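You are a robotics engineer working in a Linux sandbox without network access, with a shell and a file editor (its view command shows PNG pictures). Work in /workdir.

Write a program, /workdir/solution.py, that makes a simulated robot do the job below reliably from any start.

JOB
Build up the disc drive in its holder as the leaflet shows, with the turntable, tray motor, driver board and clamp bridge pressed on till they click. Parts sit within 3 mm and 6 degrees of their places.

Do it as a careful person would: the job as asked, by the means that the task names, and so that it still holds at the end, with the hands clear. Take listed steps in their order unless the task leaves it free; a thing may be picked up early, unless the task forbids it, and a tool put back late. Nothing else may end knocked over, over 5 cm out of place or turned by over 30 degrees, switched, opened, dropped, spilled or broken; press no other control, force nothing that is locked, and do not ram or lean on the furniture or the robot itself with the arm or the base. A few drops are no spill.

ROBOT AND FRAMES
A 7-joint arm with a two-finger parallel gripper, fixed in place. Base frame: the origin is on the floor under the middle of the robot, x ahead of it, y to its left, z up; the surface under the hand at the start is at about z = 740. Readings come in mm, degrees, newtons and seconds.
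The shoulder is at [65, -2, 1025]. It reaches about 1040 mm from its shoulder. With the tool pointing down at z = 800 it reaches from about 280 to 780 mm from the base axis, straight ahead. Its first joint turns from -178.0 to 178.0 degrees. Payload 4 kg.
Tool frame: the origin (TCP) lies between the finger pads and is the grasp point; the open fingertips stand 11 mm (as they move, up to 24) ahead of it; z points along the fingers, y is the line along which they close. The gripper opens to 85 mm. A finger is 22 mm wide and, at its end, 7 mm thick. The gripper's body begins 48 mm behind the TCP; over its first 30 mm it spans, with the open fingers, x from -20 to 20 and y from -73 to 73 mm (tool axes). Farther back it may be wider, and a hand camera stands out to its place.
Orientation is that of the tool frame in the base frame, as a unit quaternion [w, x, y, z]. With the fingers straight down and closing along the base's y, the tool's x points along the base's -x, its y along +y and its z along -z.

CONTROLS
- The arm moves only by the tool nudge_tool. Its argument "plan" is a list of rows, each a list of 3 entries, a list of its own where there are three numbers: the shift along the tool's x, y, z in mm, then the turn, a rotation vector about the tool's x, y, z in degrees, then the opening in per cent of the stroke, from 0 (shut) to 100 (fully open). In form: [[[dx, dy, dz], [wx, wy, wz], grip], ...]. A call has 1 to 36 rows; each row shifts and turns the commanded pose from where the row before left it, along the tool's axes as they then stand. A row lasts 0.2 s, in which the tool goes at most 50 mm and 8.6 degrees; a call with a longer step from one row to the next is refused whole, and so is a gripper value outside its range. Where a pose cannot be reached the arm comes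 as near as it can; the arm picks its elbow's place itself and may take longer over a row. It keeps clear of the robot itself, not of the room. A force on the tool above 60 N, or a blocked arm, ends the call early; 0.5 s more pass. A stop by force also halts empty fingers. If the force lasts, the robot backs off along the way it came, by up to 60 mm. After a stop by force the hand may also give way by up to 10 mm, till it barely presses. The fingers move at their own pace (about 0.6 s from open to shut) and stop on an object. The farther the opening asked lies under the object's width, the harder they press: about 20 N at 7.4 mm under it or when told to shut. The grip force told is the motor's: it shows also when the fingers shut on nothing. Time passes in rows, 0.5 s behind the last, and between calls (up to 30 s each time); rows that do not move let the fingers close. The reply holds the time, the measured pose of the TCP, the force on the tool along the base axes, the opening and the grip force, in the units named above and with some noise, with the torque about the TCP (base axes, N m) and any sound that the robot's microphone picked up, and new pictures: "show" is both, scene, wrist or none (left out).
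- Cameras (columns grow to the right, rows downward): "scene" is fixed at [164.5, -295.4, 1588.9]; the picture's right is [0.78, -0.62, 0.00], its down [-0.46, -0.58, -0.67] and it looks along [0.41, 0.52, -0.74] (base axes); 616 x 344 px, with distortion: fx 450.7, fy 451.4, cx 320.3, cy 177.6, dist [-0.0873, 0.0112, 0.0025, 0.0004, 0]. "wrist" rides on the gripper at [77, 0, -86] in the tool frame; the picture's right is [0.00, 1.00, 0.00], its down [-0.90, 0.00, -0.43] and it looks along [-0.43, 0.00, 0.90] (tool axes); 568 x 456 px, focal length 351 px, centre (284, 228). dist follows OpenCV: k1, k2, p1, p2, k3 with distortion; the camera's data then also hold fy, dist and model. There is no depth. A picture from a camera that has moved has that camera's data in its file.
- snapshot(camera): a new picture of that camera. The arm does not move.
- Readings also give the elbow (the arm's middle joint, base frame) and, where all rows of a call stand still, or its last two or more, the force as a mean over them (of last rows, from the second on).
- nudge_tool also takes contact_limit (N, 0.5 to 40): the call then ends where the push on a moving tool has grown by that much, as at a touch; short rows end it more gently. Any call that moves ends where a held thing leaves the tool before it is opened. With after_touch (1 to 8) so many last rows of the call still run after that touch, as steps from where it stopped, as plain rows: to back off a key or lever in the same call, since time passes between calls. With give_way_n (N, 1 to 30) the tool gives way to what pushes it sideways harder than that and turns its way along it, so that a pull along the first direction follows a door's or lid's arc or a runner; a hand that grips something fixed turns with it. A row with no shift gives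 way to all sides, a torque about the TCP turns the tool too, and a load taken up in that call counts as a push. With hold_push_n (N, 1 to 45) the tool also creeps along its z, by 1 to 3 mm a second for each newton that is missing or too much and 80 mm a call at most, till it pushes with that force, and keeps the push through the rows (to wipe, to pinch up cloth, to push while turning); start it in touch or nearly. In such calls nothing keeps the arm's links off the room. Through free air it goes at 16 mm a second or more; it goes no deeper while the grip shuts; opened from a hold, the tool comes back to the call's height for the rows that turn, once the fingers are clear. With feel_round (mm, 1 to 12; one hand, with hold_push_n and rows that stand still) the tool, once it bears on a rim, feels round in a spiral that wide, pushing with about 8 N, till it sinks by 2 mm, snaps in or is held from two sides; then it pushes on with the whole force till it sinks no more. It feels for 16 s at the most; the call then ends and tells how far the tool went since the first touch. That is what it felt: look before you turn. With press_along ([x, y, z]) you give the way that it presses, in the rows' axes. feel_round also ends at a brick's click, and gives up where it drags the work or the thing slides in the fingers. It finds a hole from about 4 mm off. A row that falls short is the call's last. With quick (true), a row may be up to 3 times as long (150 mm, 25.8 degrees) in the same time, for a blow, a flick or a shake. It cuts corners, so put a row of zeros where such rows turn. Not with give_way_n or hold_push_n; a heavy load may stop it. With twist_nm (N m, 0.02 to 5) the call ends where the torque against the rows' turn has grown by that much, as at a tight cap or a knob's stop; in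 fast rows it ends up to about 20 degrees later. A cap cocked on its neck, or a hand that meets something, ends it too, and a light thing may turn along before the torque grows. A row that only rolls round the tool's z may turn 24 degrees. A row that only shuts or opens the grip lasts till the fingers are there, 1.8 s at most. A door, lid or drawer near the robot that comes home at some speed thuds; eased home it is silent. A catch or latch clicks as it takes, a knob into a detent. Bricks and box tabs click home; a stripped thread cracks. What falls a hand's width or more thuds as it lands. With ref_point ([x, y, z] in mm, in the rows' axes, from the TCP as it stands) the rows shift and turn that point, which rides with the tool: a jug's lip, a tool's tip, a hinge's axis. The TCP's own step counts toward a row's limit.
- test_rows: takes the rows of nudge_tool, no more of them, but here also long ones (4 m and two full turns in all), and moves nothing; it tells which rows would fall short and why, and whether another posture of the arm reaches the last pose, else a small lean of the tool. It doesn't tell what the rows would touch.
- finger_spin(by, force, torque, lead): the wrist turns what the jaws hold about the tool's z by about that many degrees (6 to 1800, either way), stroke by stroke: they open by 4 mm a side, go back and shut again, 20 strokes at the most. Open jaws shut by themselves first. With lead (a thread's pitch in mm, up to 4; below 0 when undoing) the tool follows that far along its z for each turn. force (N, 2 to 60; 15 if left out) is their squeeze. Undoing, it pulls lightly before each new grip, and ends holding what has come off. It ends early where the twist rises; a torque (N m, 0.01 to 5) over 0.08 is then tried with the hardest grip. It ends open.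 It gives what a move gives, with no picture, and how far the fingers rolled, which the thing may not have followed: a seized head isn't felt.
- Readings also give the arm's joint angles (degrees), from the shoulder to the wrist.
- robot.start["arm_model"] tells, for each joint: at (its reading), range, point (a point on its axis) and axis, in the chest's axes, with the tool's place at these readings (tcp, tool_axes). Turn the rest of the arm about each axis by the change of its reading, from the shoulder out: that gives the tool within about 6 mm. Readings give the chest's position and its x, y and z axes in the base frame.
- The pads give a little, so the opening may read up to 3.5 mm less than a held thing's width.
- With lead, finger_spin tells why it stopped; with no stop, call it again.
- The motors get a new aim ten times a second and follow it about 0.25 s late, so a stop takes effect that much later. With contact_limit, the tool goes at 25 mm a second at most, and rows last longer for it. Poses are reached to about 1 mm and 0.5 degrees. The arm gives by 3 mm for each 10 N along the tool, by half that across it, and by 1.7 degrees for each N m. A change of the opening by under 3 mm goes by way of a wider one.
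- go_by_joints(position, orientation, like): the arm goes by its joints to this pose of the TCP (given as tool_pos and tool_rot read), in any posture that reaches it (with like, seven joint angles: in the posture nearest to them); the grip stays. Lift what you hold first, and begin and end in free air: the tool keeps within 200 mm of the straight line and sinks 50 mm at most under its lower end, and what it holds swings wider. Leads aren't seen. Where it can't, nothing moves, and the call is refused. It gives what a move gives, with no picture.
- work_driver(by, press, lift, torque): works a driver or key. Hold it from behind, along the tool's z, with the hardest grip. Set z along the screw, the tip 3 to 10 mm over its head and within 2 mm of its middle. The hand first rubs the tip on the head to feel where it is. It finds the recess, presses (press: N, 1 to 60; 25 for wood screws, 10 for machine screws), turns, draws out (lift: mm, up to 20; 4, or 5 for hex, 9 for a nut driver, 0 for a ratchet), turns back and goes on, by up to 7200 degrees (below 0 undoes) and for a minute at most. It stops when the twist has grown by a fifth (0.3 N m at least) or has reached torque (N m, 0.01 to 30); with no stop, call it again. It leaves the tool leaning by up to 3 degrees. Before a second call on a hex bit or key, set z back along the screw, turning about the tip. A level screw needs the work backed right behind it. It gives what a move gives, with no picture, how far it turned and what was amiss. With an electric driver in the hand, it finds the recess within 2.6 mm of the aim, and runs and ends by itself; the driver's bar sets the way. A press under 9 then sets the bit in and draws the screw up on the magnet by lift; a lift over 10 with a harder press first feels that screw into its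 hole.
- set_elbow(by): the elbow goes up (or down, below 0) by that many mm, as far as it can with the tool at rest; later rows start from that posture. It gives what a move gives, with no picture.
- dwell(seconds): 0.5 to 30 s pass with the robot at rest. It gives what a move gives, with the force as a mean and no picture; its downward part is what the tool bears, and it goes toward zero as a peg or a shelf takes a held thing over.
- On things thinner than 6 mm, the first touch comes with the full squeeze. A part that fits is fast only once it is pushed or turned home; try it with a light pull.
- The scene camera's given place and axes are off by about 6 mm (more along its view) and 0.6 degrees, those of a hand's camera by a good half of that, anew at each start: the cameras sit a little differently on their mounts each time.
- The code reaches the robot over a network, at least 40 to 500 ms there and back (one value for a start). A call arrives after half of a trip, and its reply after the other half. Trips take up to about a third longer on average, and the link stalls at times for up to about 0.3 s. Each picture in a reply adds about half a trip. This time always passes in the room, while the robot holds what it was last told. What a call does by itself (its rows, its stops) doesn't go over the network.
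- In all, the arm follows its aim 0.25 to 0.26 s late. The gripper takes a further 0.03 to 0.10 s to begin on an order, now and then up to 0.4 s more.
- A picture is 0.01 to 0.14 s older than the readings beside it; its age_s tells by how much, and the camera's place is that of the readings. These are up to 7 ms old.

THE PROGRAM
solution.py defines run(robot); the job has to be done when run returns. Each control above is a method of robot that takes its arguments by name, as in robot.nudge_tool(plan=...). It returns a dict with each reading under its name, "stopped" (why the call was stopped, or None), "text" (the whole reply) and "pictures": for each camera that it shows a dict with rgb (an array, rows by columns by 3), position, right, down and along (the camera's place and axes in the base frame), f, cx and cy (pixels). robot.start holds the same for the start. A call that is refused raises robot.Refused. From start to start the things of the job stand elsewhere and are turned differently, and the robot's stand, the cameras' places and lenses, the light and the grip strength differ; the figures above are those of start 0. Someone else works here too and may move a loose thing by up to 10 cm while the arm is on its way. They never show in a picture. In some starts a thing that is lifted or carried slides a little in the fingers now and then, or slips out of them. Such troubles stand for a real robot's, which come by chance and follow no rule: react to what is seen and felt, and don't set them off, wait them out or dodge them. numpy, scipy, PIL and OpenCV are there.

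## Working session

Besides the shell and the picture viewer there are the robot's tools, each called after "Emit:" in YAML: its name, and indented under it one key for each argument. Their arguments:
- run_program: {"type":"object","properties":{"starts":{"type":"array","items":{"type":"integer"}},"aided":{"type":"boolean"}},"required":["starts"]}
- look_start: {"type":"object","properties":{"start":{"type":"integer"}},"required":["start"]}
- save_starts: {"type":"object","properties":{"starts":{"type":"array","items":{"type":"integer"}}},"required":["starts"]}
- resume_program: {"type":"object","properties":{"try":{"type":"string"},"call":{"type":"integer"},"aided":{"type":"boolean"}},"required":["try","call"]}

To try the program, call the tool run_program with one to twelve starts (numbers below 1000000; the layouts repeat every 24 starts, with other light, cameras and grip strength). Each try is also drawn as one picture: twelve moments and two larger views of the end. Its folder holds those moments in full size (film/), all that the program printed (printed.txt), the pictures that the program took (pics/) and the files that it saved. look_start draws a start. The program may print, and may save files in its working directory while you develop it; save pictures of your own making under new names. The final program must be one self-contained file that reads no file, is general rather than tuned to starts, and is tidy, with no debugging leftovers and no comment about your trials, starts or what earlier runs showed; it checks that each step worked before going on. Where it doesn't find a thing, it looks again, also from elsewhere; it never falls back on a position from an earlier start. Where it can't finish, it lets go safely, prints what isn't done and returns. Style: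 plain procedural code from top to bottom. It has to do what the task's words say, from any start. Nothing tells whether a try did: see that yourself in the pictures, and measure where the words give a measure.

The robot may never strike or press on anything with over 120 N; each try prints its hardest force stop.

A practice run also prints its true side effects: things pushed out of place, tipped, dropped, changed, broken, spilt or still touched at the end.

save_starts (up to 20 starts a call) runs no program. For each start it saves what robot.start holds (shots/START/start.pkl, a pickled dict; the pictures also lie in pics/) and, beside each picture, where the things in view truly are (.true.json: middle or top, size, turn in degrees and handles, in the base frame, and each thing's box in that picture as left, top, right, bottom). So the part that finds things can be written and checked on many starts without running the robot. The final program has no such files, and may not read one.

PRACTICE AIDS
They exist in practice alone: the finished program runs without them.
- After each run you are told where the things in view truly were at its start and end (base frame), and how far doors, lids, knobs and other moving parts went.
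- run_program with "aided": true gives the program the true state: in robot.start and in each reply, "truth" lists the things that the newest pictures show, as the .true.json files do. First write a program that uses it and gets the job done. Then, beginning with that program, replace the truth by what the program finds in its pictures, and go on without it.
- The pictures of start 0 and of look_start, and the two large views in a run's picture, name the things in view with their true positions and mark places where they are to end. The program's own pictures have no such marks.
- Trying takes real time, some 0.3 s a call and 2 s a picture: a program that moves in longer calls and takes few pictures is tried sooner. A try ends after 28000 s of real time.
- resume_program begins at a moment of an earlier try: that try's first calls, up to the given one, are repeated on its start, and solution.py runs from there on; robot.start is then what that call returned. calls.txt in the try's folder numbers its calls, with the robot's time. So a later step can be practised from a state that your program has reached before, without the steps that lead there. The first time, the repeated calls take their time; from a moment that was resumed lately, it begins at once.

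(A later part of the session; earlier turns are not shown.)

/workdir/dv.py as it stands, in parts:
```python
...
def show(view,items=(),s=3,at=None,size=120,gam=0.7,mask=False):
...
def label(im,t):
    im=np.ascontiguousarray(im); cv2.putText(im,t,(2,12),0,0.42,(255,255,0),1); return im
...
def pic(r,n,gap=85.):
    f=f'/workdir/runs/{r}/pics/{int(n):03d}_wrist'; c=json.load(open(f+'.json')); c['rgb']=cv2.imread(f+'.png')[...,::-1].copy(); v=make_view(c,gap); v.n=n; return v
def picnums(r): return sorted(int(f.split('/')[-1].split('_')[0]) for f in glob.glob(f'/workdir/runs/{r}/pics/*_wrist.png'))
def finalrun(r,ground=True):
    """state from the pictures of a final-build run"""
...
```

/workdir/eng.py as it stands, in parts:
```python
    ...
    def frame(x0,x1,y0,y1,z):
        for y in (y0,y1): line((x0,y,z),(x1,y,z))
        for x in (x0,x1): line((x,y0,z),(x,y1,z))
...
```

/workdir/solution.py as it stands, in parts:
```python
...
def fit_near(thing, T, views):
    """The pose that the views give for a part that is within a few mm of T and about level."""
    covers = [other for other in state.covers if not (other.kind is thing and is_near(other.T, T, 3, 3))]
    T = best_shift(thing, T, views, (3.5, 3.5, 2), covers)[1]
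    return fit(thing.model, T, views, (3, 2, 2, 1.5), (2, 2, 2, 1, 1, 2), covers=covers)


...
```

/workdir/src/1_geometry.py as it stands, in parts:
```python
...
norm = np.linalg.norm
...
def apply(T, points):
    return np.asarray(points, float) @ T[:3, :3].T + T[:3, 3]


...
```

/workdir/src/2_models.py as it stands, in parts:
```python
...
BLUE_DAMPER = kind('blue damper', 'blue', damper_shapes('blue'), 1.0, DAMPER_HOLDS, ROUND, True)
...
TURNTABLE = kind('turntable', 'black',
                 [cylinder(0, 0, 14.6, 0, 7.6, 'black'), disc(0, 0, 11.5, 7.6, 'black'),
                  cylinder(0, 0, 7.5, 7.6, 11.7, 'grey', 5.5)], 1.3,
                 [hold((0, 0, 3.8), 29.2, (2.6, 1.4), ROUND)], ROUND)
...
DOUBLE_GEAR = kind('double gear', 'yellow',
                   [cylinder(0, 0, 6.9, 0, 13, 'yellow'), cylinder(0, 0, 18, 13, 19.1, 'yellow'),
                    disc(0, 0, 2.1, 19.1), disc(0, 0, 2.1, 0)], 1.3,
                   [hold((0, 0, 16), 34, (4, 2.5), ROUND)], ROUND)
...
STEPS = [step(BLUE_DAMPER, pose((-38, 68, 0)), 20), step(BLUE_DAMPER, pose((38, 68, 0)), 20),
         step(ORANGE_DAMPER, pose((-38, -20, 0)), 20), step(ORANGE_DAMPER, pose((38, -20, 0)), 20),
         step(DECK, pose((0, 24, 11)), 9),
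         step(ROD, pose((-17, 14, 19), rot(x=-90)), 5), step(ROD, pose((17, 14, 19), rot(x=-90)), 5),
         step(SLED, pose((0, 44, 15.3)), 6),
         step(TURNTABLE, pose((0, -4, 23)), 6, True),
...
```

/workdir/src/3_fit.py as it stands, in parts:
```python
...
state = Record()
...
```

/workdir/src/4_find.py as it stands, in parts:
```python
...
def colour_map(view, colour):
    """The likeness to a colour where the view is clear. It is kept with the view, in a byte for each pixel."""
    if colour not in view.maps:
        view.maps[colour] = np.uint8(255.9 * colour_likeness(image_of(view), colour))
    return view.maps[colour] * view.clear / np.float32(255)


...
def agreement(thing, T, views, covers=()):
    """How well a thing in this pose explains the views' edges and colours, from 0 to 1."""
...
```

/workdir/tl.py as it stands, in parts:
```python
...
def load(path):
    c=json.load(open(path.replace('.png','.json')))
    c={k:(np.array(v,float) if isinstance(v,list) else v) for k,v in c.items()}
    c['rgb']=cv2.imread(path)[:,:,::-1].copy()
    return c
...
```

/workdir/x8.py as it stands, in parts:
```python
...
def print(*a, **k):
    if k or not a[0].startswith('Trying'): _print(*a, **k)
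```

View /workdir/v/a.png

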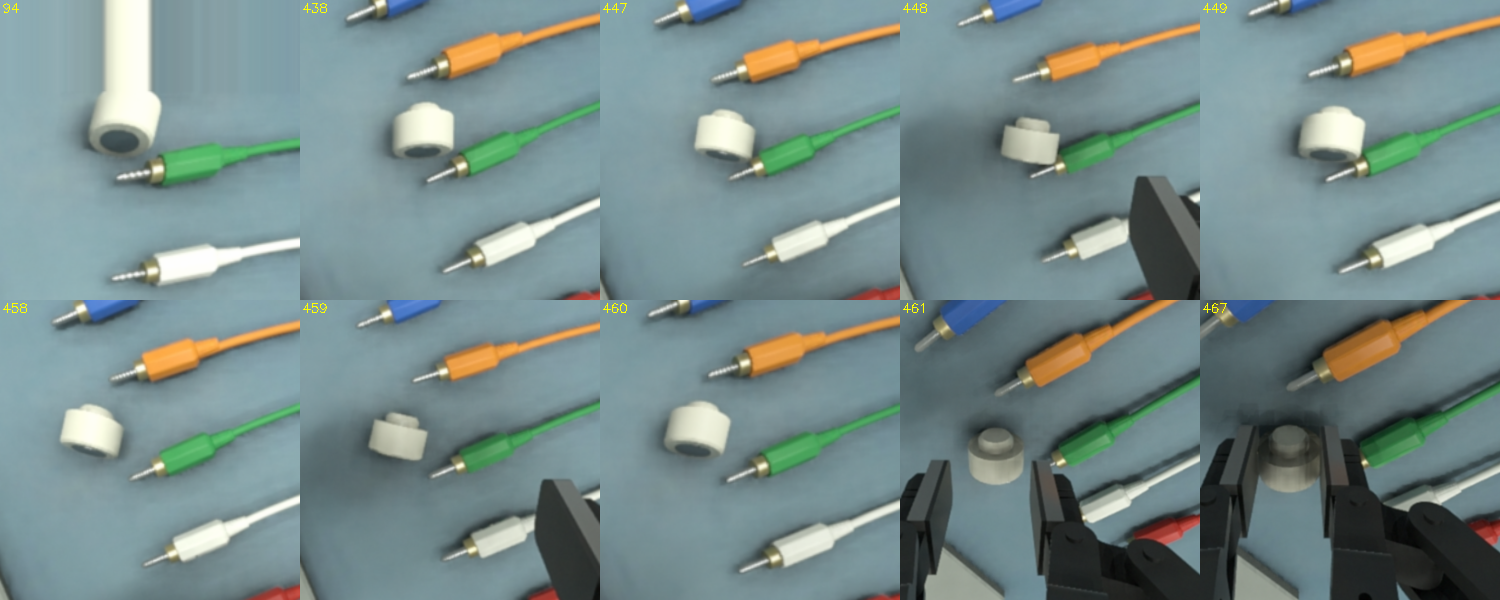

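Emit:
run_program:
  starts: [178,179,180,182,183,184,185,186,187,188,189,190]

```text
start 178: the program ran to its end; ended at 854 s after 354 calls; force stops 0; side effects: none; picture: runs/050_start178/film.png
truly, at the start (base frame, mm): orange damper middle [449.0, 184.0, 745.0], turned 35.0 degrees; orange damper middle [725.0, 260.0, 745.0], turned -16.0 degrees; blue damper middle [448.0, -92.0, 745.0], turned -94.0 degrees; blue damper middle [701.0, 179.0, 745.0], turned -169.0 degrees; motor deck middle [455.0, 469.0, 754.0], turned -30.0 degrees; guide rod middle [749.0, 173.0, 742.0], turned -173.0 degrees; guide rod middle [620.0, 14.0, 750.0], turned 156.0 degrees; laser sled middle [605.0, -63.0, 752.0], turned -22.0 degrees; large gear middle [368.0, 256.0, 746.0], turned 90.0 degrees; double gear middle [416.0, 130.0, 749.0], turned 114.0 degrees; disc clamper middle [425.0, -10.0, 749.0], turned 3.0 degrees; turntable middle [396.0, -111.0, 746.0], turned 53.0 degrees; tray motor middle [735.0, 115.0, 750.0], turned 96.0 degrees; driver board middle [680.0, -12.0, 762.0], turned -90.0 degrees; clamp bridge middle [688.0, 455.0, 762.0], turned -105.0 degrees; drive frame middle [570.0, 250.0, 770.0], turned -90.0 degrees
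truly, at the end (base frame, mm): motor deck middle [594.0, 250.0, 768.0], turned -90.0 degrees; guide rod middle [614.0, 267.0, 767.0], turned 90.0 degrees; guide rod middle [615.0, 233.0, 767.0], turned 90.0 degrees; laser sled middle [615.0, 250.0, 771.0], turned -90.0 degrees; large gear middle [512.0, 220.0, 754.0], turned 70.0 degrees; double gear middle [512.0, 247.0, 757.0], turned 124.0 degrees; disc clamper middle [566.0, 250.0, 795.0], turned 3.0 degrees; tray motor middle [512.0, 269.0, 758.0], turned -174.0 degrees; driver board middle [512.0, 295.0, 762.0], turned -90.0 degrees; clamp bridge middle [566.0, 250.0, 792.0], turned -90.0 degrees; drive frame middle [570.0, 250.0, 770.0], turned -90.0 degrees; parts board middle [596.0, 45.0, 751.0], turned -90.0 degrees; parts board middle [625.0, 472.0, 749.0], turned -105.0 degrees; disc drive leaflet middle [885.0, 211.0, 873.0], turned -91.0 degrees; orange plug middle [598.0, -140.0, 746.0], turned 90.0 degrees; white plug middle [516.0, -142.0, 746.0], turned 90.0 degrees
The drive is built up.

start 179: the program ran to its end; ended at 1095 s after 449 calls; force stops 0; side effects: none; picture: runs/050_start179/film.png
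truly, at the start (base frame, mm): orange damper middle [787.0, -141.0, 745.0], turned 35.0 degrees; orange damper middle [791.0, 181.0, 745.0], turned -98.0 degrees; blue damper middle [492.0, 201.0, 745.0], turned 31.0 degrees; blue damper middle [534.0, 99.0, 749.0], turned 60.0 degrees; motor deck middle [540.0, 416.0, 767.0], turned 47.0 degrees; guide rod middle [536.0, -3.0, 750.0], turned -91.0 degrees; guide rod middle [600.0, -153.0, 742.0], turned 46.0 degrees; laser sled middle [616.0, -55.0, 755.0], turned -172.0 degrees; large gear middle [843.0, 36.0, 746.0], turned -130.0 degrees; double gear middle [713.0, -17.0, 757.0], turned 97.0 degrees; disc clamper middle [693.0, -123.0, 749.0], turned -15.0 degrees; turntable middle [637.0, 99.0, 751.0], turned -17.0 degrees; tray motor middle [528.0, -84.0, 757.0], turned -28.0 degrees; driver board middle [730.0, -62.0, 762.0], turned -90.0 degrees; clamp bridge middle [639.0, 378.0, 762.0], turned -123.0 degrees; drive frame middle [620.0, 200.0, 770.0], turned -90.0 degrees
truly, at the end (base frame, mm): motor deck middle [645.0, 200.0, 768.0], turned -90.0 degrees; guide rod middle [664.0, 183.0, 767.0], turned -90.0 degrees; guide rod middle [664.0, 217.0, 767.0], turned 90.0 degrees; laser sled middle [664.0, 200.0, 771.0], turned -90.0 degrees; large gear middle [562.0, 171.0, 754.0], turned 30.0 degrees; double gear middle [562.0, 198.0, 757.0], turned 107.0 degrees; disc clamper middle [617.0, 200.0, 795.0], turned 64.0 degrees; tray motor middle [562.0, 220.0, 758.0], turned 72.0 degrees; driver board middle [562.0, 246.0, 762.0], turned -90.0 degrees; clamp bridge middle [616.0, 201.0, 792.0], turned -90.0 degrees; drive frame middle [620.0, 201.0, 770.0], turned -90.0 degrees; parts board middle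 [645.0, -5.0, 751.0], turned -90.0 degrees; parts board middle [585.0, 414.0, 749.0], turned -123.0 degrees; disc drive leaflet middle [932.0, 294.0, 873.0], turned -92.0 degrees; orange plug middle [648.0, -190.0, 746.0], turned 90.0 degrees; white plug middle [566.0, -192.0, 746.0], turned 90.0 degrees
Trying again: a move ended early (stopped in row 18: the held thing left the tool; the commanded pose is now the measured one)
The drive is built up.

start 180: the program ran to its end; ended at 946 s after 420 calls; force stops 0; side effects: none; picture: runs/050_start180/film.png
truly, at the start (base frame, mm): orange damper middle [403.0, 167.0, 745.0], turned 129.0 degrees; orange damper middle [431.0, -136.0, 745.0], turned 29.0 degrees; blue damper middle [437.0, 322.0, 745.0], turned 115.0 degrees; blue damper middle [768.0, -84.0, 745.0], turned -175.0 degrees; motor deck middle [574.0, 417.0, 759.0], turned -127.0 degrees; guide rod middle [744.0, -50.0, 742.0], turned -157.0 degrees; guide rod middle [733.0, -187.0, 742.0], turned 102.0 degrees; laser sled middle [422.0, 39.0, 748.0], turned 139.0 degrees; large gear middle [728.0, 92.0, 746.0], turned 71.0 degrees; double gear middle [638.0, -18.0, 757.0], turned 57.0 degrees; disc clamper middle [655.0, -198.0, 749.0], turned 50.0 degrees; turntable middle [398.0, -222.0, 746.0], turned -77.0 degrees; tray motor middle [497.0, 21.0, 757.0], turned -75.0 degrees; driver board middle [680.0, -112.0, 762.0], turned -90.0 degrees; clamp bridge middle [683.0, 332.0, 762.0], turned -85.0 degrees; white plug middle [516.0, -242.0, 746.0], turned 90.0 degrees
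truly, at the end (base frame, mm): blue damper middle [638.0, 113.0, 753.0], turned 23.0 degrees; motor deck middle [595.0, 151.0, 768.0], turned -90.0 degrees; guide rod middle [614.0, 134.0, 767.0], turned -90.0 degrees; guide rod middle [615.0, 168.0, 767.0], turned 90.0 degrees; laser sled middle [616.0, 151.0, 771.0], turned -90.0 degrees; large gear middle [512.0, 121.0, 754.0], turned 71.0 degrees; double gear middle [512.0, 147.0, 757.0], turned -143.0 degrees; disc clamper middle [565.0, 150.0, 795.0], turned 40.0 degrees; tray motor middle [512.0, 170.0, 758.0], turned 15.0 degrees; driver board middle [512.0, 195.0, 762.0], turned -90.0 degrees; clamp bridge middle [566.0, 151.0, 792.0], turned -90.0 degrees; drive frame middle [570.0, 151.0, 770.0], turned -90.0 degrees; parts board middle [595.0, -55.0, 751.0], turned -90.0 degrees; parts board middle [618.0, 327.0, 749.0], turned -85.0 degrees; disc drive leaflet middle [879.0, 167.0, 873.0], turned -91.0 degrees; orange plug middle [598.0, -240.0, 746.0], turned 90.0 degrees
Trying again: the blue damper is not between the fingers
Trying again: a move ended early (stopped in row 21: the held thing left the tool; the commanded pose is now the measured one)
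Trying again: a move ended early (stopped in row 16: the held thing left the tool; the commanded pose is now the measured one)
The drive is built up.

start 182: the program ran to its end; ended at 863 s after 399 calls; force stops 0; side effects: none; picture: runs/050_start182/film.png
truly, at the start (base frame, mm): orange damper middle [363.0, 108.0, 745.0], turned 144.0 degrees; orange damper middle [751.0, 188.0, 745.0], turned 0.0 degrees; blue damper middle [397.0, 107.0, 745.0], turned 88.0 degrees; blue damper middle [756.0, -24.0, 745.0], turned -130.0 degrees; motor deck middle [526.0, 510.0, 756.0], turned 102.0 degrees; guide rod middle [520.0, -82.0, 750.0], turned -115.0 degrees; guide rod middle [760.0, -118.0, 742.0], turned 158.0 degrees; laser sled middle [461.0, -141.0, 748.0], turned -24.0 degrees; large gear middle [586.0, 94.0, 753.0], turned 37.0 degrees; double gear middle [704.0, 142.0, 749.0], turned 90.0 degrees; disc clamper middle [422.0, 161.0, 749.0], turned -31.0 degrees; turntable middle [493.0, 105.0, 752.0], turned 95.0 degrees; tray motor middle [678.0, -150.0, 750.0], turned 138.0 degrees; driver board middle [680.0, -62.0, 762.0], turned -90.0 degrees; clamp bridge middle [641.0, 452.0, 762.0], turned -76.0 degrees; drive frame middle [570.0, 200.0, 770.0], turned -90.0 degrees
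truly, at the end (base frame, mm): motor deck middle [594.0, 200.0, 768.0], turned -90.0 degrees; guide rod middle [615.0, 182.0, 767.0], turned -90.0 degrees; guide rod middle [615.0, 217.0, 767.0], turned 90.0 degrees; laser sled middle [614.0, 199.0, 771.0], turned -90.0 degrees; large gear middle [512.0, 170.0, 754.0], turned -30.0 degrees; double gear middle [512.0, 197.0, 757.0], turned 170.0 degrees; disc clamper middle [566.0, 200.0, 795.0], turned -51.0 degrees; tray motor middle [512.0, 220.0, 758.0], turned -123.0 degrees; driver board middle [512.0, 245.0, 762.0], turned -90.0 degrees; clamp bridge middle [566.0, 200.0, 792.0], turned -90.0 degrees; drive frame middle [570.0, 200.0, 770.0], turned -90.0 degrees; parts board middle [595.0, -5.0, 751.0], turned -90.0 degrees; parts board middle [578.0, 437.0, 749.0], turned -76.0 degrees; disc drive leaflet middle [882.0, 202.0, 873.0], turned -89.0 degrees; orange plug middle [598.0, -190.0, 746.0], turned 90.0 degrees; white plug middle [516.0, -192.0, 746.0], turned 90.0 degrees
Trying again: the guide rod is no longer where it was seen
Trying again: the guide rod is not between the fingers
The drive is built up.

start 183: the program ran to its end; ended at 828 s after 362 calls; force stops 0; side effects: none; picture: runs/050_start183/film.png
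truly, at the start (base frame, mm): orange damper middle [345.0, -35.0, 745.0], turned 128.0 degrees; orange damper middle [738.0, 18.0, 745.0], turned -148.0 degrees; blue damper middle [422.0, 35.0, 745.0], turned -171.0 degrees; blue damper middle [604.0, -181.0, 753.0], turned -151.0 degrees; motor deck middle [440.0, 297.0, 759.0], turned 130.0 degrees; guide rod middle [590.0, -177.0, 750.0], turned -170.0 degrees; guide rod middle [717.0, 91.0, 742.0], turned -46.0 degrees; laser sled middle [736.0, -45.0, 749.0], turned -27.0 degrees; large gear middle [838.0, -183.0, 746.0], turned 31.0 degrees; double gear middle [766.0, -202.0, 749.0], turned 34.0 degrees; disc clamper middle [402.0, -200.0, 749.0], turned -95.0 degrees; turntable middle [670.0, -240.0, 746.0], turned 175.0 degrees; tray motor middle [396.0, 107.0, 750.0], turned -116.0 degrees; driver board middle [680.0, -162.0, 762.0], turned -90.0 degrees; clamp bridge middle [643.0, 335.0, 762.0], turned -76.0 degrees; parts board middle [580.0, 319.0, 749.0], turned -76.0 degrees
truly, at the end (base frame, mm): motor deck middle [595.0, 100.0, 768.0], turned -90.0 degrees; guide rod middle [615.0, 83.0, 767.0], turned -90.0 degrees; guide rod middle [614.0, 117.0, 767.0], turned -90.0 degrees; laser sled middle [615.0, 101.0, 771.0], turned -91.0 degrees; large gear middle [512.0, 70.0, 754.0], turned 41.0 degrees; double gear middle [512.0, 97.0, 757.0], turned -16.0 degrees; disc clamper middle [566.0, 100.0, 795.0], turned -65.0 degrees; turntable middle [567.0, 100.0, 777.0], turned -156.0 degrees; tray motor middle [512.0, 120.0, 758.0], turned -57.0 degrees; driver board middle [512.0, 145.0, 762.0], turned -89.0 degrees; clamp bridge middle [566.0, 100.0, 792.0], turned -90.0 degrees; drive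 frame middle [570.0, 100.0, 770.0], turned -90.0 degrees; parts board middle [595.0, -105.0, 751.0], turned -90.0 degrees; parts board middle [580.0, 319.0, 749.0], turned -76.0 degrees; disc drive leaflet middle [879.0, 100.0, 873.0], turned -90.0 degrees; orange plug middle [598.0, -290.0, 746.0], turned 90.0 degrees
Trying again: the guide rod is not between the fingers
The drive is built up.

start 184: the program ran to its end; ended at 828 s after 403 calls; force stops 0; side effects: none; picture: runs/050_start184/film.png
truly, at the start (base frame, mm): orange damper middle [738.0, -58.0, 749.0], turned -135.0 degrees; orange damper middle [477.0, 276.0, 745.0], turned 87.0 degrees; blue damper middle [788.0, 75.0, 745.0], turned -173.0 degrees; blue damper middle [483.0, 44.0, 745.0], turned 98.0 degrees; motor deck middle [528.0, 534.0, 763.0], turned -54.0 degrees; guide rod middle [641.0, 122.0, 750.0], turned 45.0 degrees; guide rod middle [508.0, -12.0, 747.0], turned -63.0 degrees; laser sled middle [605.0, -101.0, 748.0], turned -68.0 degrees; large gear middle [820.0, 9.0, 746.0], turned -66.0 degrees; double gear middle [404.0, 132.0, 749.0], turned -51.0 degrees; disc clamper middle [753.0, 197.0, 749.0], turned -147.0 degrees; turntable middle [760.0, 347.0, 746.0], turned 114.0 degrees; tray motor middle [468.0, 152.0, 750.0], turned 153.0 degrees; driver board middle [730.0, -12.0, 762.0], turned -90.0 degrees; clamp bridge middle [656.0, 478.0, 762.0], turned -91.0 degrees
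truly, at the end (base frame, mm): motor deck middle [645.0, 251.0, 768.0], turned -90.0 degrees; guide rod middle [665.0, 233.0, 767.0], turned 90.0 degrees; guide rod middle [665.0, 268.0, 767.0], turned -90.0 degrees; laser sled middle [664.0, 251.0, 771.0], turned -91.0 degrees; large gear middle [562.0, 220.0, 754.0], turned -57.0 degrees; double gear middle [562.0, 247.0, 757.0], turned 19.0 degrees; disc clamper middle [617.0, 249.0, 795.0], turned -157.0 degrees; tray motor middle [562.0, 270.0, 758.0], turned -137.0 degrees; driver board middle [562.0, 295.0, 762.0], turned -90.0 degrees; clamp bridge middle [616.0, 250.0, 792.0], turned -90.0 degrees; drive frame middle [620.0, 250.0, 770.0], turned -90.0 degrees; parts board middle [644.0, 45.0, 751.0], turned -90.0 degrees; parts board middle [591.0, 479.0, 749.0], turned -91.0 degrees; disc drive leaflet middle [911.0, 324.0, 873.0], turned -88.0 degrees; orange plug middle [648.0, -140.0, 746.0], turned 90.0 degrees; white plug middle [566.0, -142.0, 746.0], turned 90.0 degrees
Trying again: the turntable is no longer where it was seen
The drive is built up.

start 185: the program ran to its end; ended at 999 s after 396 calls; force stops 0; side effects: none; picture: runs/050_start185/film.png
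truly, at the start (base frame, mm): orange damper middle [724.0, 192.0, 745.0], turned -52.0 degrees; orange damper middle [513.0, -14.0, 753.0], turned 8.0 degrees; blue damper middle [738.0, 343.0, 745.0], turned -62.0 degrees; blue damper middle [635.0, 118.0, 753.0], turned 77.0 degrees; motor deck middle [368.0, 459.0, 764.0], turned 6.0 degrees; guide rod middle [403.0, -23.0, 742.0], turned -157.0 degrees; guide rod middle [606.0, -102.0, 742.0], turned -175.0 degrees; laser sled middle [797.0, -64.0, 748.0], turned -151.0 degrees; large gear middle [433.0, 120.0, 746.0], turned 163.0 degrees; double gear middle [591.0, 87.0, 757.0], turned -19.0 degrees; disc clamper middle [557.0, 135.0, 757.0], turned 87.0 degrees; turntable middle [513.0, -80.0, 746.0], turned -171.0 degrees; tray motor middle [435.0, 291.0, 750.0], turned 117.0 degrees; driver board middle [680.0, -12.0, 762.0], turned -90.0 degrees; clamp bridge middle [543.0, 461.0, 762.0], turned -78.0 degrees; parts board middle [480.0, 447.0, 749.0], turned -78.0 degrees
truly, at the end (base frame, mm): motor deck middle [595.0, 251.0, 768.0], turned -90.0 degrees; guide rod middle [615.0, 268.0, 767.0], turned 90.0 degrees; guide rod middle [615.0, 233.0, 767.0], turned -90.0 degrees; laser sled middle [614.0, 251.0, 771.0], turned -90.0 degrees; large gear middle [512.0, 220.0, 754.0], turned 154.0 degrees; double gear middle [512.0, 247.0, 757.0], turned -18.0 degrees; disc clamper middle [566.0, 250.0, 795.0], turned 77.0 degrees; tray motor middle [512.0, 269.0, 758.0], turned 177.0 degrees; driver board middle [512.0, 295.0, 762.0], turned -91.0 degrees; clamp bridge middle [566.0, 250.0, 792.0], turned -90.0 degrees; drive frame middle [570.0, 250.0, 770.0], turned -90.0 degrees; parts board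 middle [595.0, 45.0, 751.0], turned -90.0 degrees; parts board middle [480.0, 447.0, 749.0], turned -78.0 degrees; disc drive leaflet middle [873.0, 276.0, 873.0], turned -89.0 degrees; orange plug middle [598.0, -140.0, 746.0], turned 90.0 degrees; white plug middle [516.0, -142.0, 746.0], turned 90.0 degrees
Trying again: a move ended early (stopped in row 8: the held thing left the tool; the commanded pose is now the measured one)
Trying again: a move ended early (stopped in row 14: the held thing left the tool; the commanded pose is now the measured one)
The drive is built up.

start 186: the program ran to its end; ended at 763 s after 367 calls; force stops 0; side effects: none; picture: runs/050_start186/film.png
truly, at the start (base frame, mm): orange damper middle [788.0, -175.0, 745.0], turned 74.0 degrees; orange damper middle [463.0, -11.0, 753.0], turned 173.0 degrees; blue damper middle [735.0, 93.0, 745.0], turned 83.0 degrees; blue damper middle [745.0, -120.0, 745.0], turned -163.0 degrees; motor deck middle [516.0, 457.0, 759.0], turned 49.0 degrees; guide rod middle [475.0, -61.0, 750.0], turned -25.0 degrees; guide rod middle [587.0, -74.0, 750.0], turned -11.0 degrees; laser sled middle [433.0, 34.0, 749.0], turned -49.0 degrees; large gear middle [408.0, 219.0, 746.0], turned 15.0 degrees; double gear middle [733.0, 145.0, 749.0], turned 168.0 degrees; disc clamper middle [695.0, -179.0, 749.0], turned -158.0 degrees; turntable middle [403.0, -129.0, 746.0], turned -81.0 degrees; tray motor middle [601.0, 30.0, 757.0], turned -162.0 degrees; driver board middle [668.0, -88.0, 762.0], turned -85.0 degrees; clamp bridge middle [687.0, 360.0, 762.0], turned -97.0 degrees; drive frame middle [570.0, 150.0, 770.0], turned -90.0 degrees
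truly, at the end (base frame, mm): motor deck middle [593.0, 150.0, 768.0], turned -90.0 degrees; guide rod middle [613.0, 132.0, 767.0], turned -90.0 degrees; guide rod middle [613.0, 166.0, 767.0], turned -90.0 degrees; laser sled middle [613.0, 149.0, 771.0], turned -90.0 degrees; large gear middle [512.0, 120.0, 754.0], turned -5.0 degrees; double gear middle [512.0, 147.0, 757.0], turned -112.0 degrees; disc clamper middle [565.0, 150.0, 795.0], turned -149.0 degrees; turntable middle [565.0, 150.0, 777.0], turned -53.0 degrees; tray motor middle [512.0, 170.0, 758.0], turned -14.0 degrees; driver board middle [512.0, 195.0, 762.0], turned -89.0 degrees; clamp bridge middle [566.0, 150.0, 792.0], turned -90.0 degrees; drive frame middle [570.0, 150.0, 770.0], turned -90.0 degrees; parts board middle [578.0, -38.0, 751.0], turned -85.0 degrees; parts board middle [623.0, 368.0, 749.0], turned -97.0 degrees; disc drive leaflet middle [883.0, 153.0, 873.0], turned -91.0 degrees; orange plug middle [598.0, -240.0, 746.0], turned 90.0 degrees
The drive is built up.

start 187: the program ran to its end; ended at 852 s after 374 calls; force stops 0; side effects: none; picture: runs/050_start187/film.png
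truly, at the start (base frame, mm): orange damper middle [440.0, -130.0, 745.0], turned -28.0 degrees; orange damper middle [521.0, -31.0, 753.0], turned -73.0 degrees; blue damper middle [553.0, -147.0, 753.0], turned -21.0 degrees; blue damper middle [379.0, -151.0, 745.0], turned -90.0 degrees; motor deck middle [465.0, 260.0, 764.0], turned -52.0 degrees; guide rod middle [756.0, -168.0, 742.0], turned -108.0 degrees; guide rod middle [556.0, -265.0, 742.0], turned -51.0 degrees; laser sled middle [726.0, 90.0, 748.0], turned -59.0 degrees; large gear middle [426.0, 132.0, 746.0], turned 175.0 degrees; double gear middle [424.0, 62.0, 749.0], turned 80.0 degrees; disc clamper middle [479.0, -173.0, 757.0], turned 47.0 degrees; turntable middle [718.0, 198.0, 746.0], turned -76.0 degrees; tray motor middle [732.0, 25.0, 750.0], turned 70.0 degrees; driver board middle [680.0, -162.0, 762.0], turned -90.0 degrees; clamp bridge middle [558.0, 346.0, 762.0], turned -69.0 degrees; parts board middle [497.0, 323.0, 749.0], turned -69.0 degrees
truly, at the end (base frame, mm): motor deck middle [594.0, 100.0, 768.0], turned -90.0 degrees; guide rod middle [615.0, 83.0, 767.0], turned -90.0 degrees; guide rod middle [615.0, 117.0, 767.0], turned 90.0 degrees; laser sled middle [614.0, 101.0, 771.0], turned -90.0 degrees; large gear middle [513.0, 70.0, 754.0], turned 165.0 degrees; double gear middle [512.0, 97.0, 757.0], turned 90.0 degrees; disc clamper middle [566.0, 100.0, 795.0], turned 68.0 degrees; tray motor middle [512.0, 120.0, 758.0], turned 150.0 degrees; driver board middle [512.0, 145.0, 762.0], turned -90.0 degrees; clamp bridge middle [566.0, 100.0, 792.0], turned -90.0 degrees; drive frame middle [570.0, 100.0, 770.0], turned -90.0 degrees; parts board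 middle [595.0, -105.0, 751.0], turned -90.0 degrees; parts board middle [497.0, 323.0, 749.0], turned -69.0 degrees; disc drive leaflet middle [879.0, 100.0, 873.0], turned -90.0 degrees; orange plug middle [598.0, -290.0, 746.0], turned 90.0 degrees; white plug middle [516.0, -292.0, 746.0], turned 90.0 degrees
Trying again: the fingers met something on the way down
Trying again: the tray motor is no longer where it was seen
The drive is built up.

start 188: the program ran to its end; ended at 803 s after 365 calls; force stops 0; side effects: none; picture: runs/050_start188/film.png
truly, at the start (base frame, mm): orange damper middle [412.0, 350.0, 745.0], turned -63.0 degrees; orange damper middle [430.0, 66.0, 745.0], turned 137.0 degrees; blue damper middle [461.0, 286.0, 745.0], turned 6.0 degrees; blue damper middle [726.0, 190.0, 747.0], turned 89.0 degrees; motor deck middle [540.0, 587.0, 767.0], turned 66.0 degrees; guide rod middle [518.0, 95.0, 750.0], turned 11.0 degrees; laser sled middle [351.0, 104.0, 748.0], turned -22.0 degrees; large gear middle [652.0, 129.0, 754.0], turned -118.0 degrees; double gear middle [554.0, 5.0, 749.0], turned -16.0 degrees; disc clamper middle [398.0, 293.0, 749.0], turned 172.0 degrees; turntable middle [624.0, 3.0, 746.0], turned 38.0 degrees; tray motor middle [667.0, 56.0, 757.0], turned -16.0 degrees; driver board middle [680.0, 88.0, 762.0], turned -90.0 degrees; clamp bridge middle [677.0, 543.0, 762.0], turned -97.0 degrees; drive frame middle [570.0, 350.0, 770.0], turned -90.0 degrees
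truly, at the end (base frame, mm): motor deck middle [594.0, 350.0, 768.0], turned -90.0 degrees; guide rod middle [614.0, 367.0, 767.0], turned 90.0 degrees; guide rod middle [614.0, 333.0, 767.0], turned -90.0 degrees; laser sled middle [614.0, 350.0, 771.0], turned -91.0 degrees; large gear middle [512.0, 321.0, 754.0], turned -88.0 degrees; double gear middle [512.0, 347.0, 757.0], turned 104.0 degrees; disc clamper middle [566.0, 350.0, 795.0], turned 133.0 degrees; turntable middle [566.0, 350.0, 777.0], turned 8.0 degrees; tray motor middle [512.0, 370.0, 758.0], turned 24.0 degrees; driver board middle [512.0, 395.0, 762.0], turned -90.0 degrees; clamp bridge middle [566.0, 350.0, 792.0], turned -90.0 degrees; drive frame middle [570.0, 350.0, 770.0], turned -90.0 degrees; parts board middle [594.0, 146.0, 751.0], turned -90.0 degrees; parts board middle [613.0, 551.0, 749.0], turned -97.0 degrees; disc drive leaflet middle [876.0, 372.0, 873.0], turned -89.0 degrees; orange plug middle [598.0, -40.0, 746.0], turned 90.0 degrees
The drive is built up.

start 189: the program ran to its end; ended at 884 s after 419 calls; force stops 0; side effects: none; picture: runs/050_start189/film.png
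truly, at the start (base frame, mm): orange damper middle [496.0, 77.0, 745.0], turned -28.0 degrees; orange damper middle [807.0, -12.0, 745.0], turned -122.0 degrees; blue damper middle [490.0, 9.0, 745.0], turned 114.0 degrees; blue damper middle [440.0, 197.0, 745.0], turned -174.0 degrees; motor deck middle [444.0, 468.0, 767.0], turned -38.0 degrees; guide rod middle [518.0, 161.0, 748.0], turned 144.0 degrees; guide rod middle [560.0, 211.0, 742.0], turned -82.0 degrees; laser sled middle [864.0, 6.0, 748.0], turned 63.0 degrees; large gear middle [433.0, 5.0, 746.0], turned 62.0 degrees; double gear middle [774.0, 364.0, 749.0], turned -133.0 degrees; disc clamper middle [715.0, 77.0, 757.0], turned -95.0 degrees; turntable middle [403.0, 125.0, 746.0], turned 34.0 degrees; tray motor middle [649.0, -44.0, 750.0], turned -100.0 degrees; driver board middle [730.0, 38.0, 762.0], turned -90.0 degrees; clamp bridge middle [592.0, 466.0, 762.0], turned -96.0 degrees; red plug middle [525.0, -106.0, 746.0], turned 90.0 degrees
truly, at the end (base frame, mm): orange damper middle [600.0, 263.0, 753.0], turned 22.0 degrees; motor deck middle [645.0, 300.0, 768.0], turned -90.0 degrees; guide rod middle [665.0, 317.0, 767.0], turned 90.0 degrees; guide rod middle [665.0, 283.0, 767.0], turned -90.0 degrees; laser sled middle [665.0, 299.0, 771.0], turned -90.0 degrees; large gear middle [562.0, 271.0, 754.0], turned 72.0 degrees; double gear middle [562.0, 298.0, 757.0], turned 148.0 degrees; disc clamper middle [617.0, 301.0, 795.0], turned -106.0 degrees; turntable middle [617.0, 300.0, 777.0], turned 44.0 degrees; tray motor middle [562.0, 320.0, 758.0], turned 61.0 degrees; driver board middle [562.0, 346.0, 762.0], turned -89.0 degrees; clamp bridge middle [616.0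, 301.0, 792.0], turned -90.0 degrees; drive frame middle [620.0, 301.0, 770.0], turned -90.0 degrees; parts board middle [645.0, 95.0, 751.0], turned -90.0 degrees; parts board middle [528.0, 473.0, 749.0], turned -96.0 degrees; disc drive leaflet middle [921.0, 272.0, 873.0], turned -90.0 degrees
Trying again: the blue damper is no longer where it was seen
Trying again: the guide rod is not between the fingers
The drive is built up.

start 190: the program ran to its end; ended at 909 s after 363 calls; force stops 0; side effects: none; picture: runs/050_start190/film.png
truly, at the start (base frame, mm): orange damper middle [692.0, 217.0, 745.0], turned 23.0 degrees; orange damper middle [546.0, 23.0, 753.0], turned 93.0 degrees; blue damper middle [694.0, 114.0, 745.0], turned 105.0 degrees; blue damper middle [713.0, 55.0, 745.0], turned -75.0 degrees; motor deck middle [502.0, 386.0, 767.0], turned -89.0 degrees; guide rod middle [485.0, 269.0, 742.0], turned -57.0 degrees; guide rod middle [441.0, -52.0, 742.0], turned 120.0 degrees; laser sled middle [581.0, -55.0, 755.0], turned -114.0 degrees; large gear middle [761.0, -108.0, 746.0], turned -160.0 degrees; double gear middle [777.0, -191.0, 749.0], turned -47.0 degrees; disc clamper middle [418.0, 82.0, 749.0], turned 169.0 degrees; turntable middle [368.0, -9.0, 746.0], turned -29.0 degrees; tray motor middle [634.0, -43.0, 757.0], turned 106.0 degrees; driver board middle [680.0, -112.0, 762.0], turned -90.0 degrees; clamp bridge middle [628.0, 392.0, 762.0], turned -79.0 degrees; parts board middle [595.0, -55.0, 751.0], turned -90.0 degrees
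truly, at the end (base frame, mm): orange damper middle [550.0, 112.0, 753.0], turned 4.0 degrees; motor deck middle [594.0, 151.0, 768.0], turned -90.0 degrees; guide rod middle [614.0, 134.0, 767.0], turned -90.0 degrees; guide rod middle [614.0, 168.0, 767.0], turned 90.0 degrees; laser sled middle [614.0, 151.0, 771.0], turned -89.0 degrees; large gear middle [512.0, 121.0, 754.0], turned -140.0 degrees; double gear middle [512.0, 148.0, 757.0], turned 93.0 degrees; disc clamper middle [566.0, 151.0, 795.0], turned 158.0 degrees; turntable middle [566.0, 151.0, 777.0], turned -32.0 degrees; tray motor middle [512.0, 170.0, 758.0], turned -163.0 degrees; driver board middle [512.0, 195.0, 762.0], turned -90.0 degrees; clamp bridge middle [566.0, 150.0, 792.0], turned -90.0 degrees; drive frame middle [570.0, 150.0, 770.0], turned -90.0 degrees; parts board middle [595.0, -54.0, 751.0], turned -90.0 degrees; disc drive leaflet middle [855.0, 168.0, 873.0], turned -85.0 degrees; parts board middle [565.0, 380.0, 749.0], turned -79.0 degrees
The drive is built up.
```

```bash
cd /workdir && export OMP_NUM_THREADS=1 OPENBLAS_NUM_THREADS=1; cat > t76.py <<'E'
from dv import *
for r in sys.argv[1:]:
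    finalrun(r,False); F=state.frame.T; state.covers=[state.frame]; best=[(-1,0),(-1,0)]
    D=[F@s.seat for s in STEPS[:4]]; TT=F@STEPS[8].seat
    for n in picnums(r)[25:]:
        j=json.load(open(f'runs/{r}/pics/{n:03d}_wrist.json'))
        if norm(np.array(j['position'])-F[:3,3])>300: continue
        v=pic(r,n)
        if n<260: best[0]=max(best[0],(min(agreement(s.kind,T,[v]) for s,T in zip(STEPS,D)),n))
        if n>230: best[1]=max(best[1],(agreement(TURNTABLE,TT,[v])*(.2+agreement(DOUBLE_GEAR,F@STEPS[11].seat,[v])),n))
    ims=[]
    for (s,n),items,m in zip(best,([(BLUE_DAMPER.model,T) for T in D],[(TURNTABLE.model,TT)]),(apply(F,(0,24,8)),TT[:3,3])):
        v=pic(r,n); d=(m-v.given[:3,3])@v.given[:3,2]
        ims.append(cv2.resize(show(v,items if len(items)==1 else [],at=m,size=(150 if len(items)>1 else 62)*351/d,gam=.7,s=2),(190,190),interpolation=cv2.INTER_AREA))
    cv2.imwrite(f'v/h_{r}.png',label(np.hstack(ims),r[9:])[...,::-1]); print(r[9:],'%.2f'%best[0][0],end='; ',flush=True); colour_map.cache_clear()
E
R=($(ls runs | grep -E '^0(49|50)_')); (timeout 560 python t76.py ${R[@]:0:12} > v/c1.txt 2>&1 &  timeout 560 python t76.py ${R[@]:12} > v/c2.txt 2>&1; wait); cat v/c1.txt v/c2.txt
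python - <<'E'
import cv2,glob,numpy as np
I=[cv2.imread(f) for f in sorted(glob.glob('/workdir/v/h_0*.png'))]; I+=[I[0]*0]*(24-len(I))
cv2.imwrite('/workdir/v/a.png',np.vstack([np.hstack(I[i:i+4]) for i in range(0,24,4)]))
E
echo; cat runs/049_*/printed.txt runs/050_*/printed.txt | sed -E 's/row [0-9]+/row N/' | sort | uniq -c; grep -l "left the tool" runs/049_*/printed.txt runs/050_*/printed.txt | wc -l
```

```text
150 0.35; 168 0.08; 169 0.00; 170 0.00; 171 0.08; 172 0.00; 173 0.38; 174 0.35; 175 0.01; 176 0.00; 177 0.04; 181 0.01; 178 0.01; 179 0.05; 180 0.00; 182 0.01; 183 0.03; 184 0.07; 185 0.02; 186 0.06; 187 0.02; 188 0.03; 189 0.05; 190 0.02; 
     24 The drive is built up.
      8 Trying again: a move ended early (stopped in row N: the held thing left the tool; the commanded pose is now the measured one)
      1 Trying again: the blue damper has turned in the fingers
      4 Trying again: the blue damper is no longer where it was seen
      1 Trying again: the blue damper is not between the fingers
      1 Trying again: the fingers met something on the way down
      1 Trying again: the guide rod is no longer where it was seen
      4 Trying again: the guide rod is not between the fingers
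      1 Trying again: the tray motor is no longer where it was seen
      1 Trying again: the turntable is no longer where it was seen
6
```

View /workdir/v/a.png

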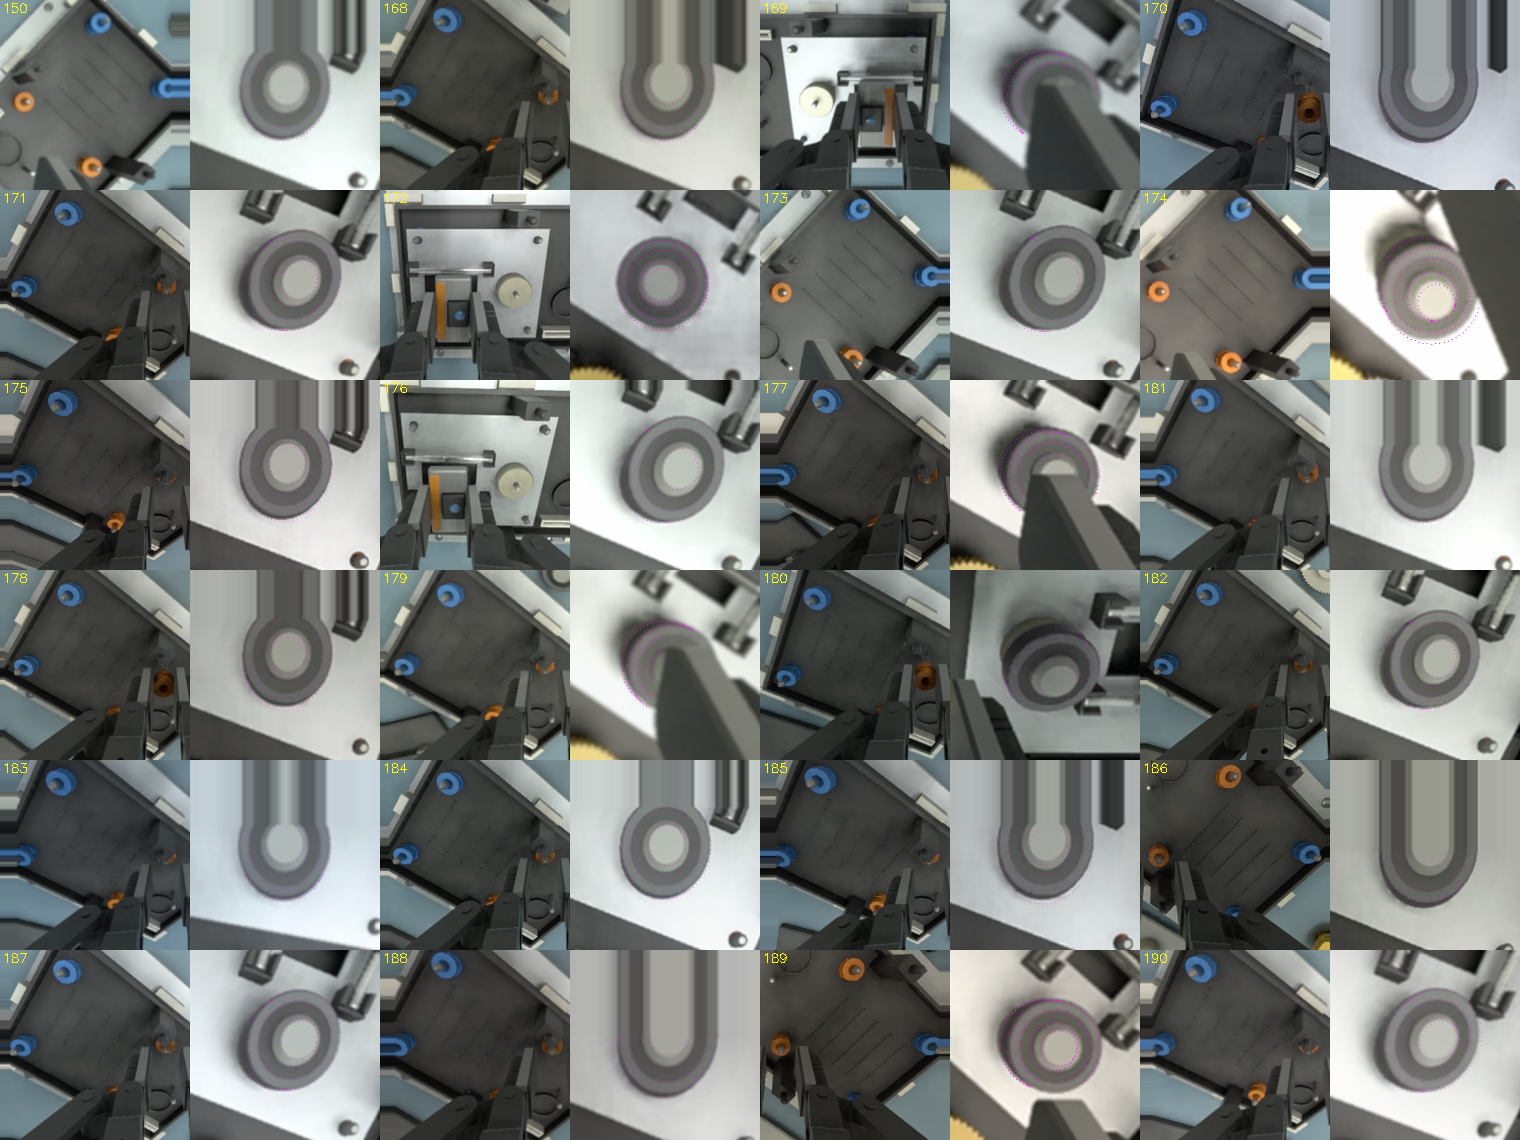

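```bash
cd /workdir && export OMP_NUM_THREADS=1 OPENBLAS_NUM_THREADS=1; cat > t77.py <<'E'
from dv import *
for r in sys.argv[1:]:
    finalrun(r,False); F=state.frame.T; state.covers=[state.frame]; D=[F@s.seat for s in STEPS[:4]]; S=[[] for _ in D]
    for n in picnums(r)[25:]:
        j=json.load(open(f'runs/{r}/pics/{n:03d}_wrist.json'))
        if n>260 or norm(np.array(j['position'])-F[:3,3])>300: continue
        v=pic(r,n)
        for k,T in enumerate(D): S[k].append((agreement(STEPS[k].kind,T,[v],state.covers),n))
    o=[]
    for k,T in enumerate(D):
        K=STEPS[k].kind; V=[pic(r,n) for _,n in sorted(S[k])[-2:]]; A=fit_near(K,T,V)
        o.append((max(S[k])[0],norm(apply(A,K.model.middle)-apply(T,K.model.middle))))
    print(r[9:],'match>=%.2f off<=%.1f'%(min(x[0] for x in o),max(x[1] for x in o)),end='; ',flush=True); colour_map.cache_clear()
E
R=($(ls runs | grep -E '^0(49|50)_')); (timeout 560 python t77.py ${R[@]:0:12} > v/c1.txt 2>&1 &  timeout 560 python t77.py ${R[@]:12} > v/c2.txt 2>&1; wait); cat v/c1.txt v/c2.txt; echo
cmp solution.py runs/050_start190/solution.py && echo "same as tested"; grep -nE "open\(|pickle|truth|imwrite|imread|say\(|keep\(|start [0-9]|TODO" solution.py; grep -n "print(" solution.py; head -22 solution.py
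```

```text
150 match>=0.38 off<=1.4; 168 match>=0.40 off<=1.4; 169 match>=0.42 off<=1.7; 170 match>=0.48 off<=0.7; 171 match>=0.29 off<=1.5; 172 match>=0.40 off<=1.4; 173 match>=0.46 off<=1.3; 174 match>=0.37 off<=1.6; 175 match>=0.44 off<=1.1; 176 match>=0.32 off<=1.1; 177 match>=0.47 off<=2.0; 181 match>=0.35 off<=1.5; 178 match>=0.43 off<=0.9; 179 match>=0.40 off<=2.1; 180 match>=0.42 off<=0.9; 182 match>=0.47 off<=1.2; 183 match>=0.42 off<=2.1; 184 match>=0.44 off<=1.5; 185 match>=0.26 off<=1.0; 186 match>=0.42 off<=1.9; 187 match>=0.49 off<=2.5; 188 match>=0.27 off<=1.3; 189 match>=0.40 off<=1.1; 190 match>=0.43 off<=1.3; 
same as tested
2060:            print('Trying again:', mishap)
2096:        print('The drive is built up.')
2098:        print('Stopped, because %s. Not built in: %s.'
"""Builds up the disc drive in its holder, in the order of the leaflet.

Every part is described by a few boxes and cylinders. These models are fitted to the edges in the
hand camera's pictures: to find the parts, to see how one sits in the fingers, and to check it in
its seat. Lengths are in mm, angles in degrees, poses are 4 x 4 matrices in the base frame.
"""
import re
from contextlib import suppress
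from functools import lru_cache
from itertools import product

import cv2
import numpy as np
from scipy.spatial.transform import Rotation

inv = np.linalg.inv
norm = np.linalg.norm


class Record:
    """A bundle of named values."""
```

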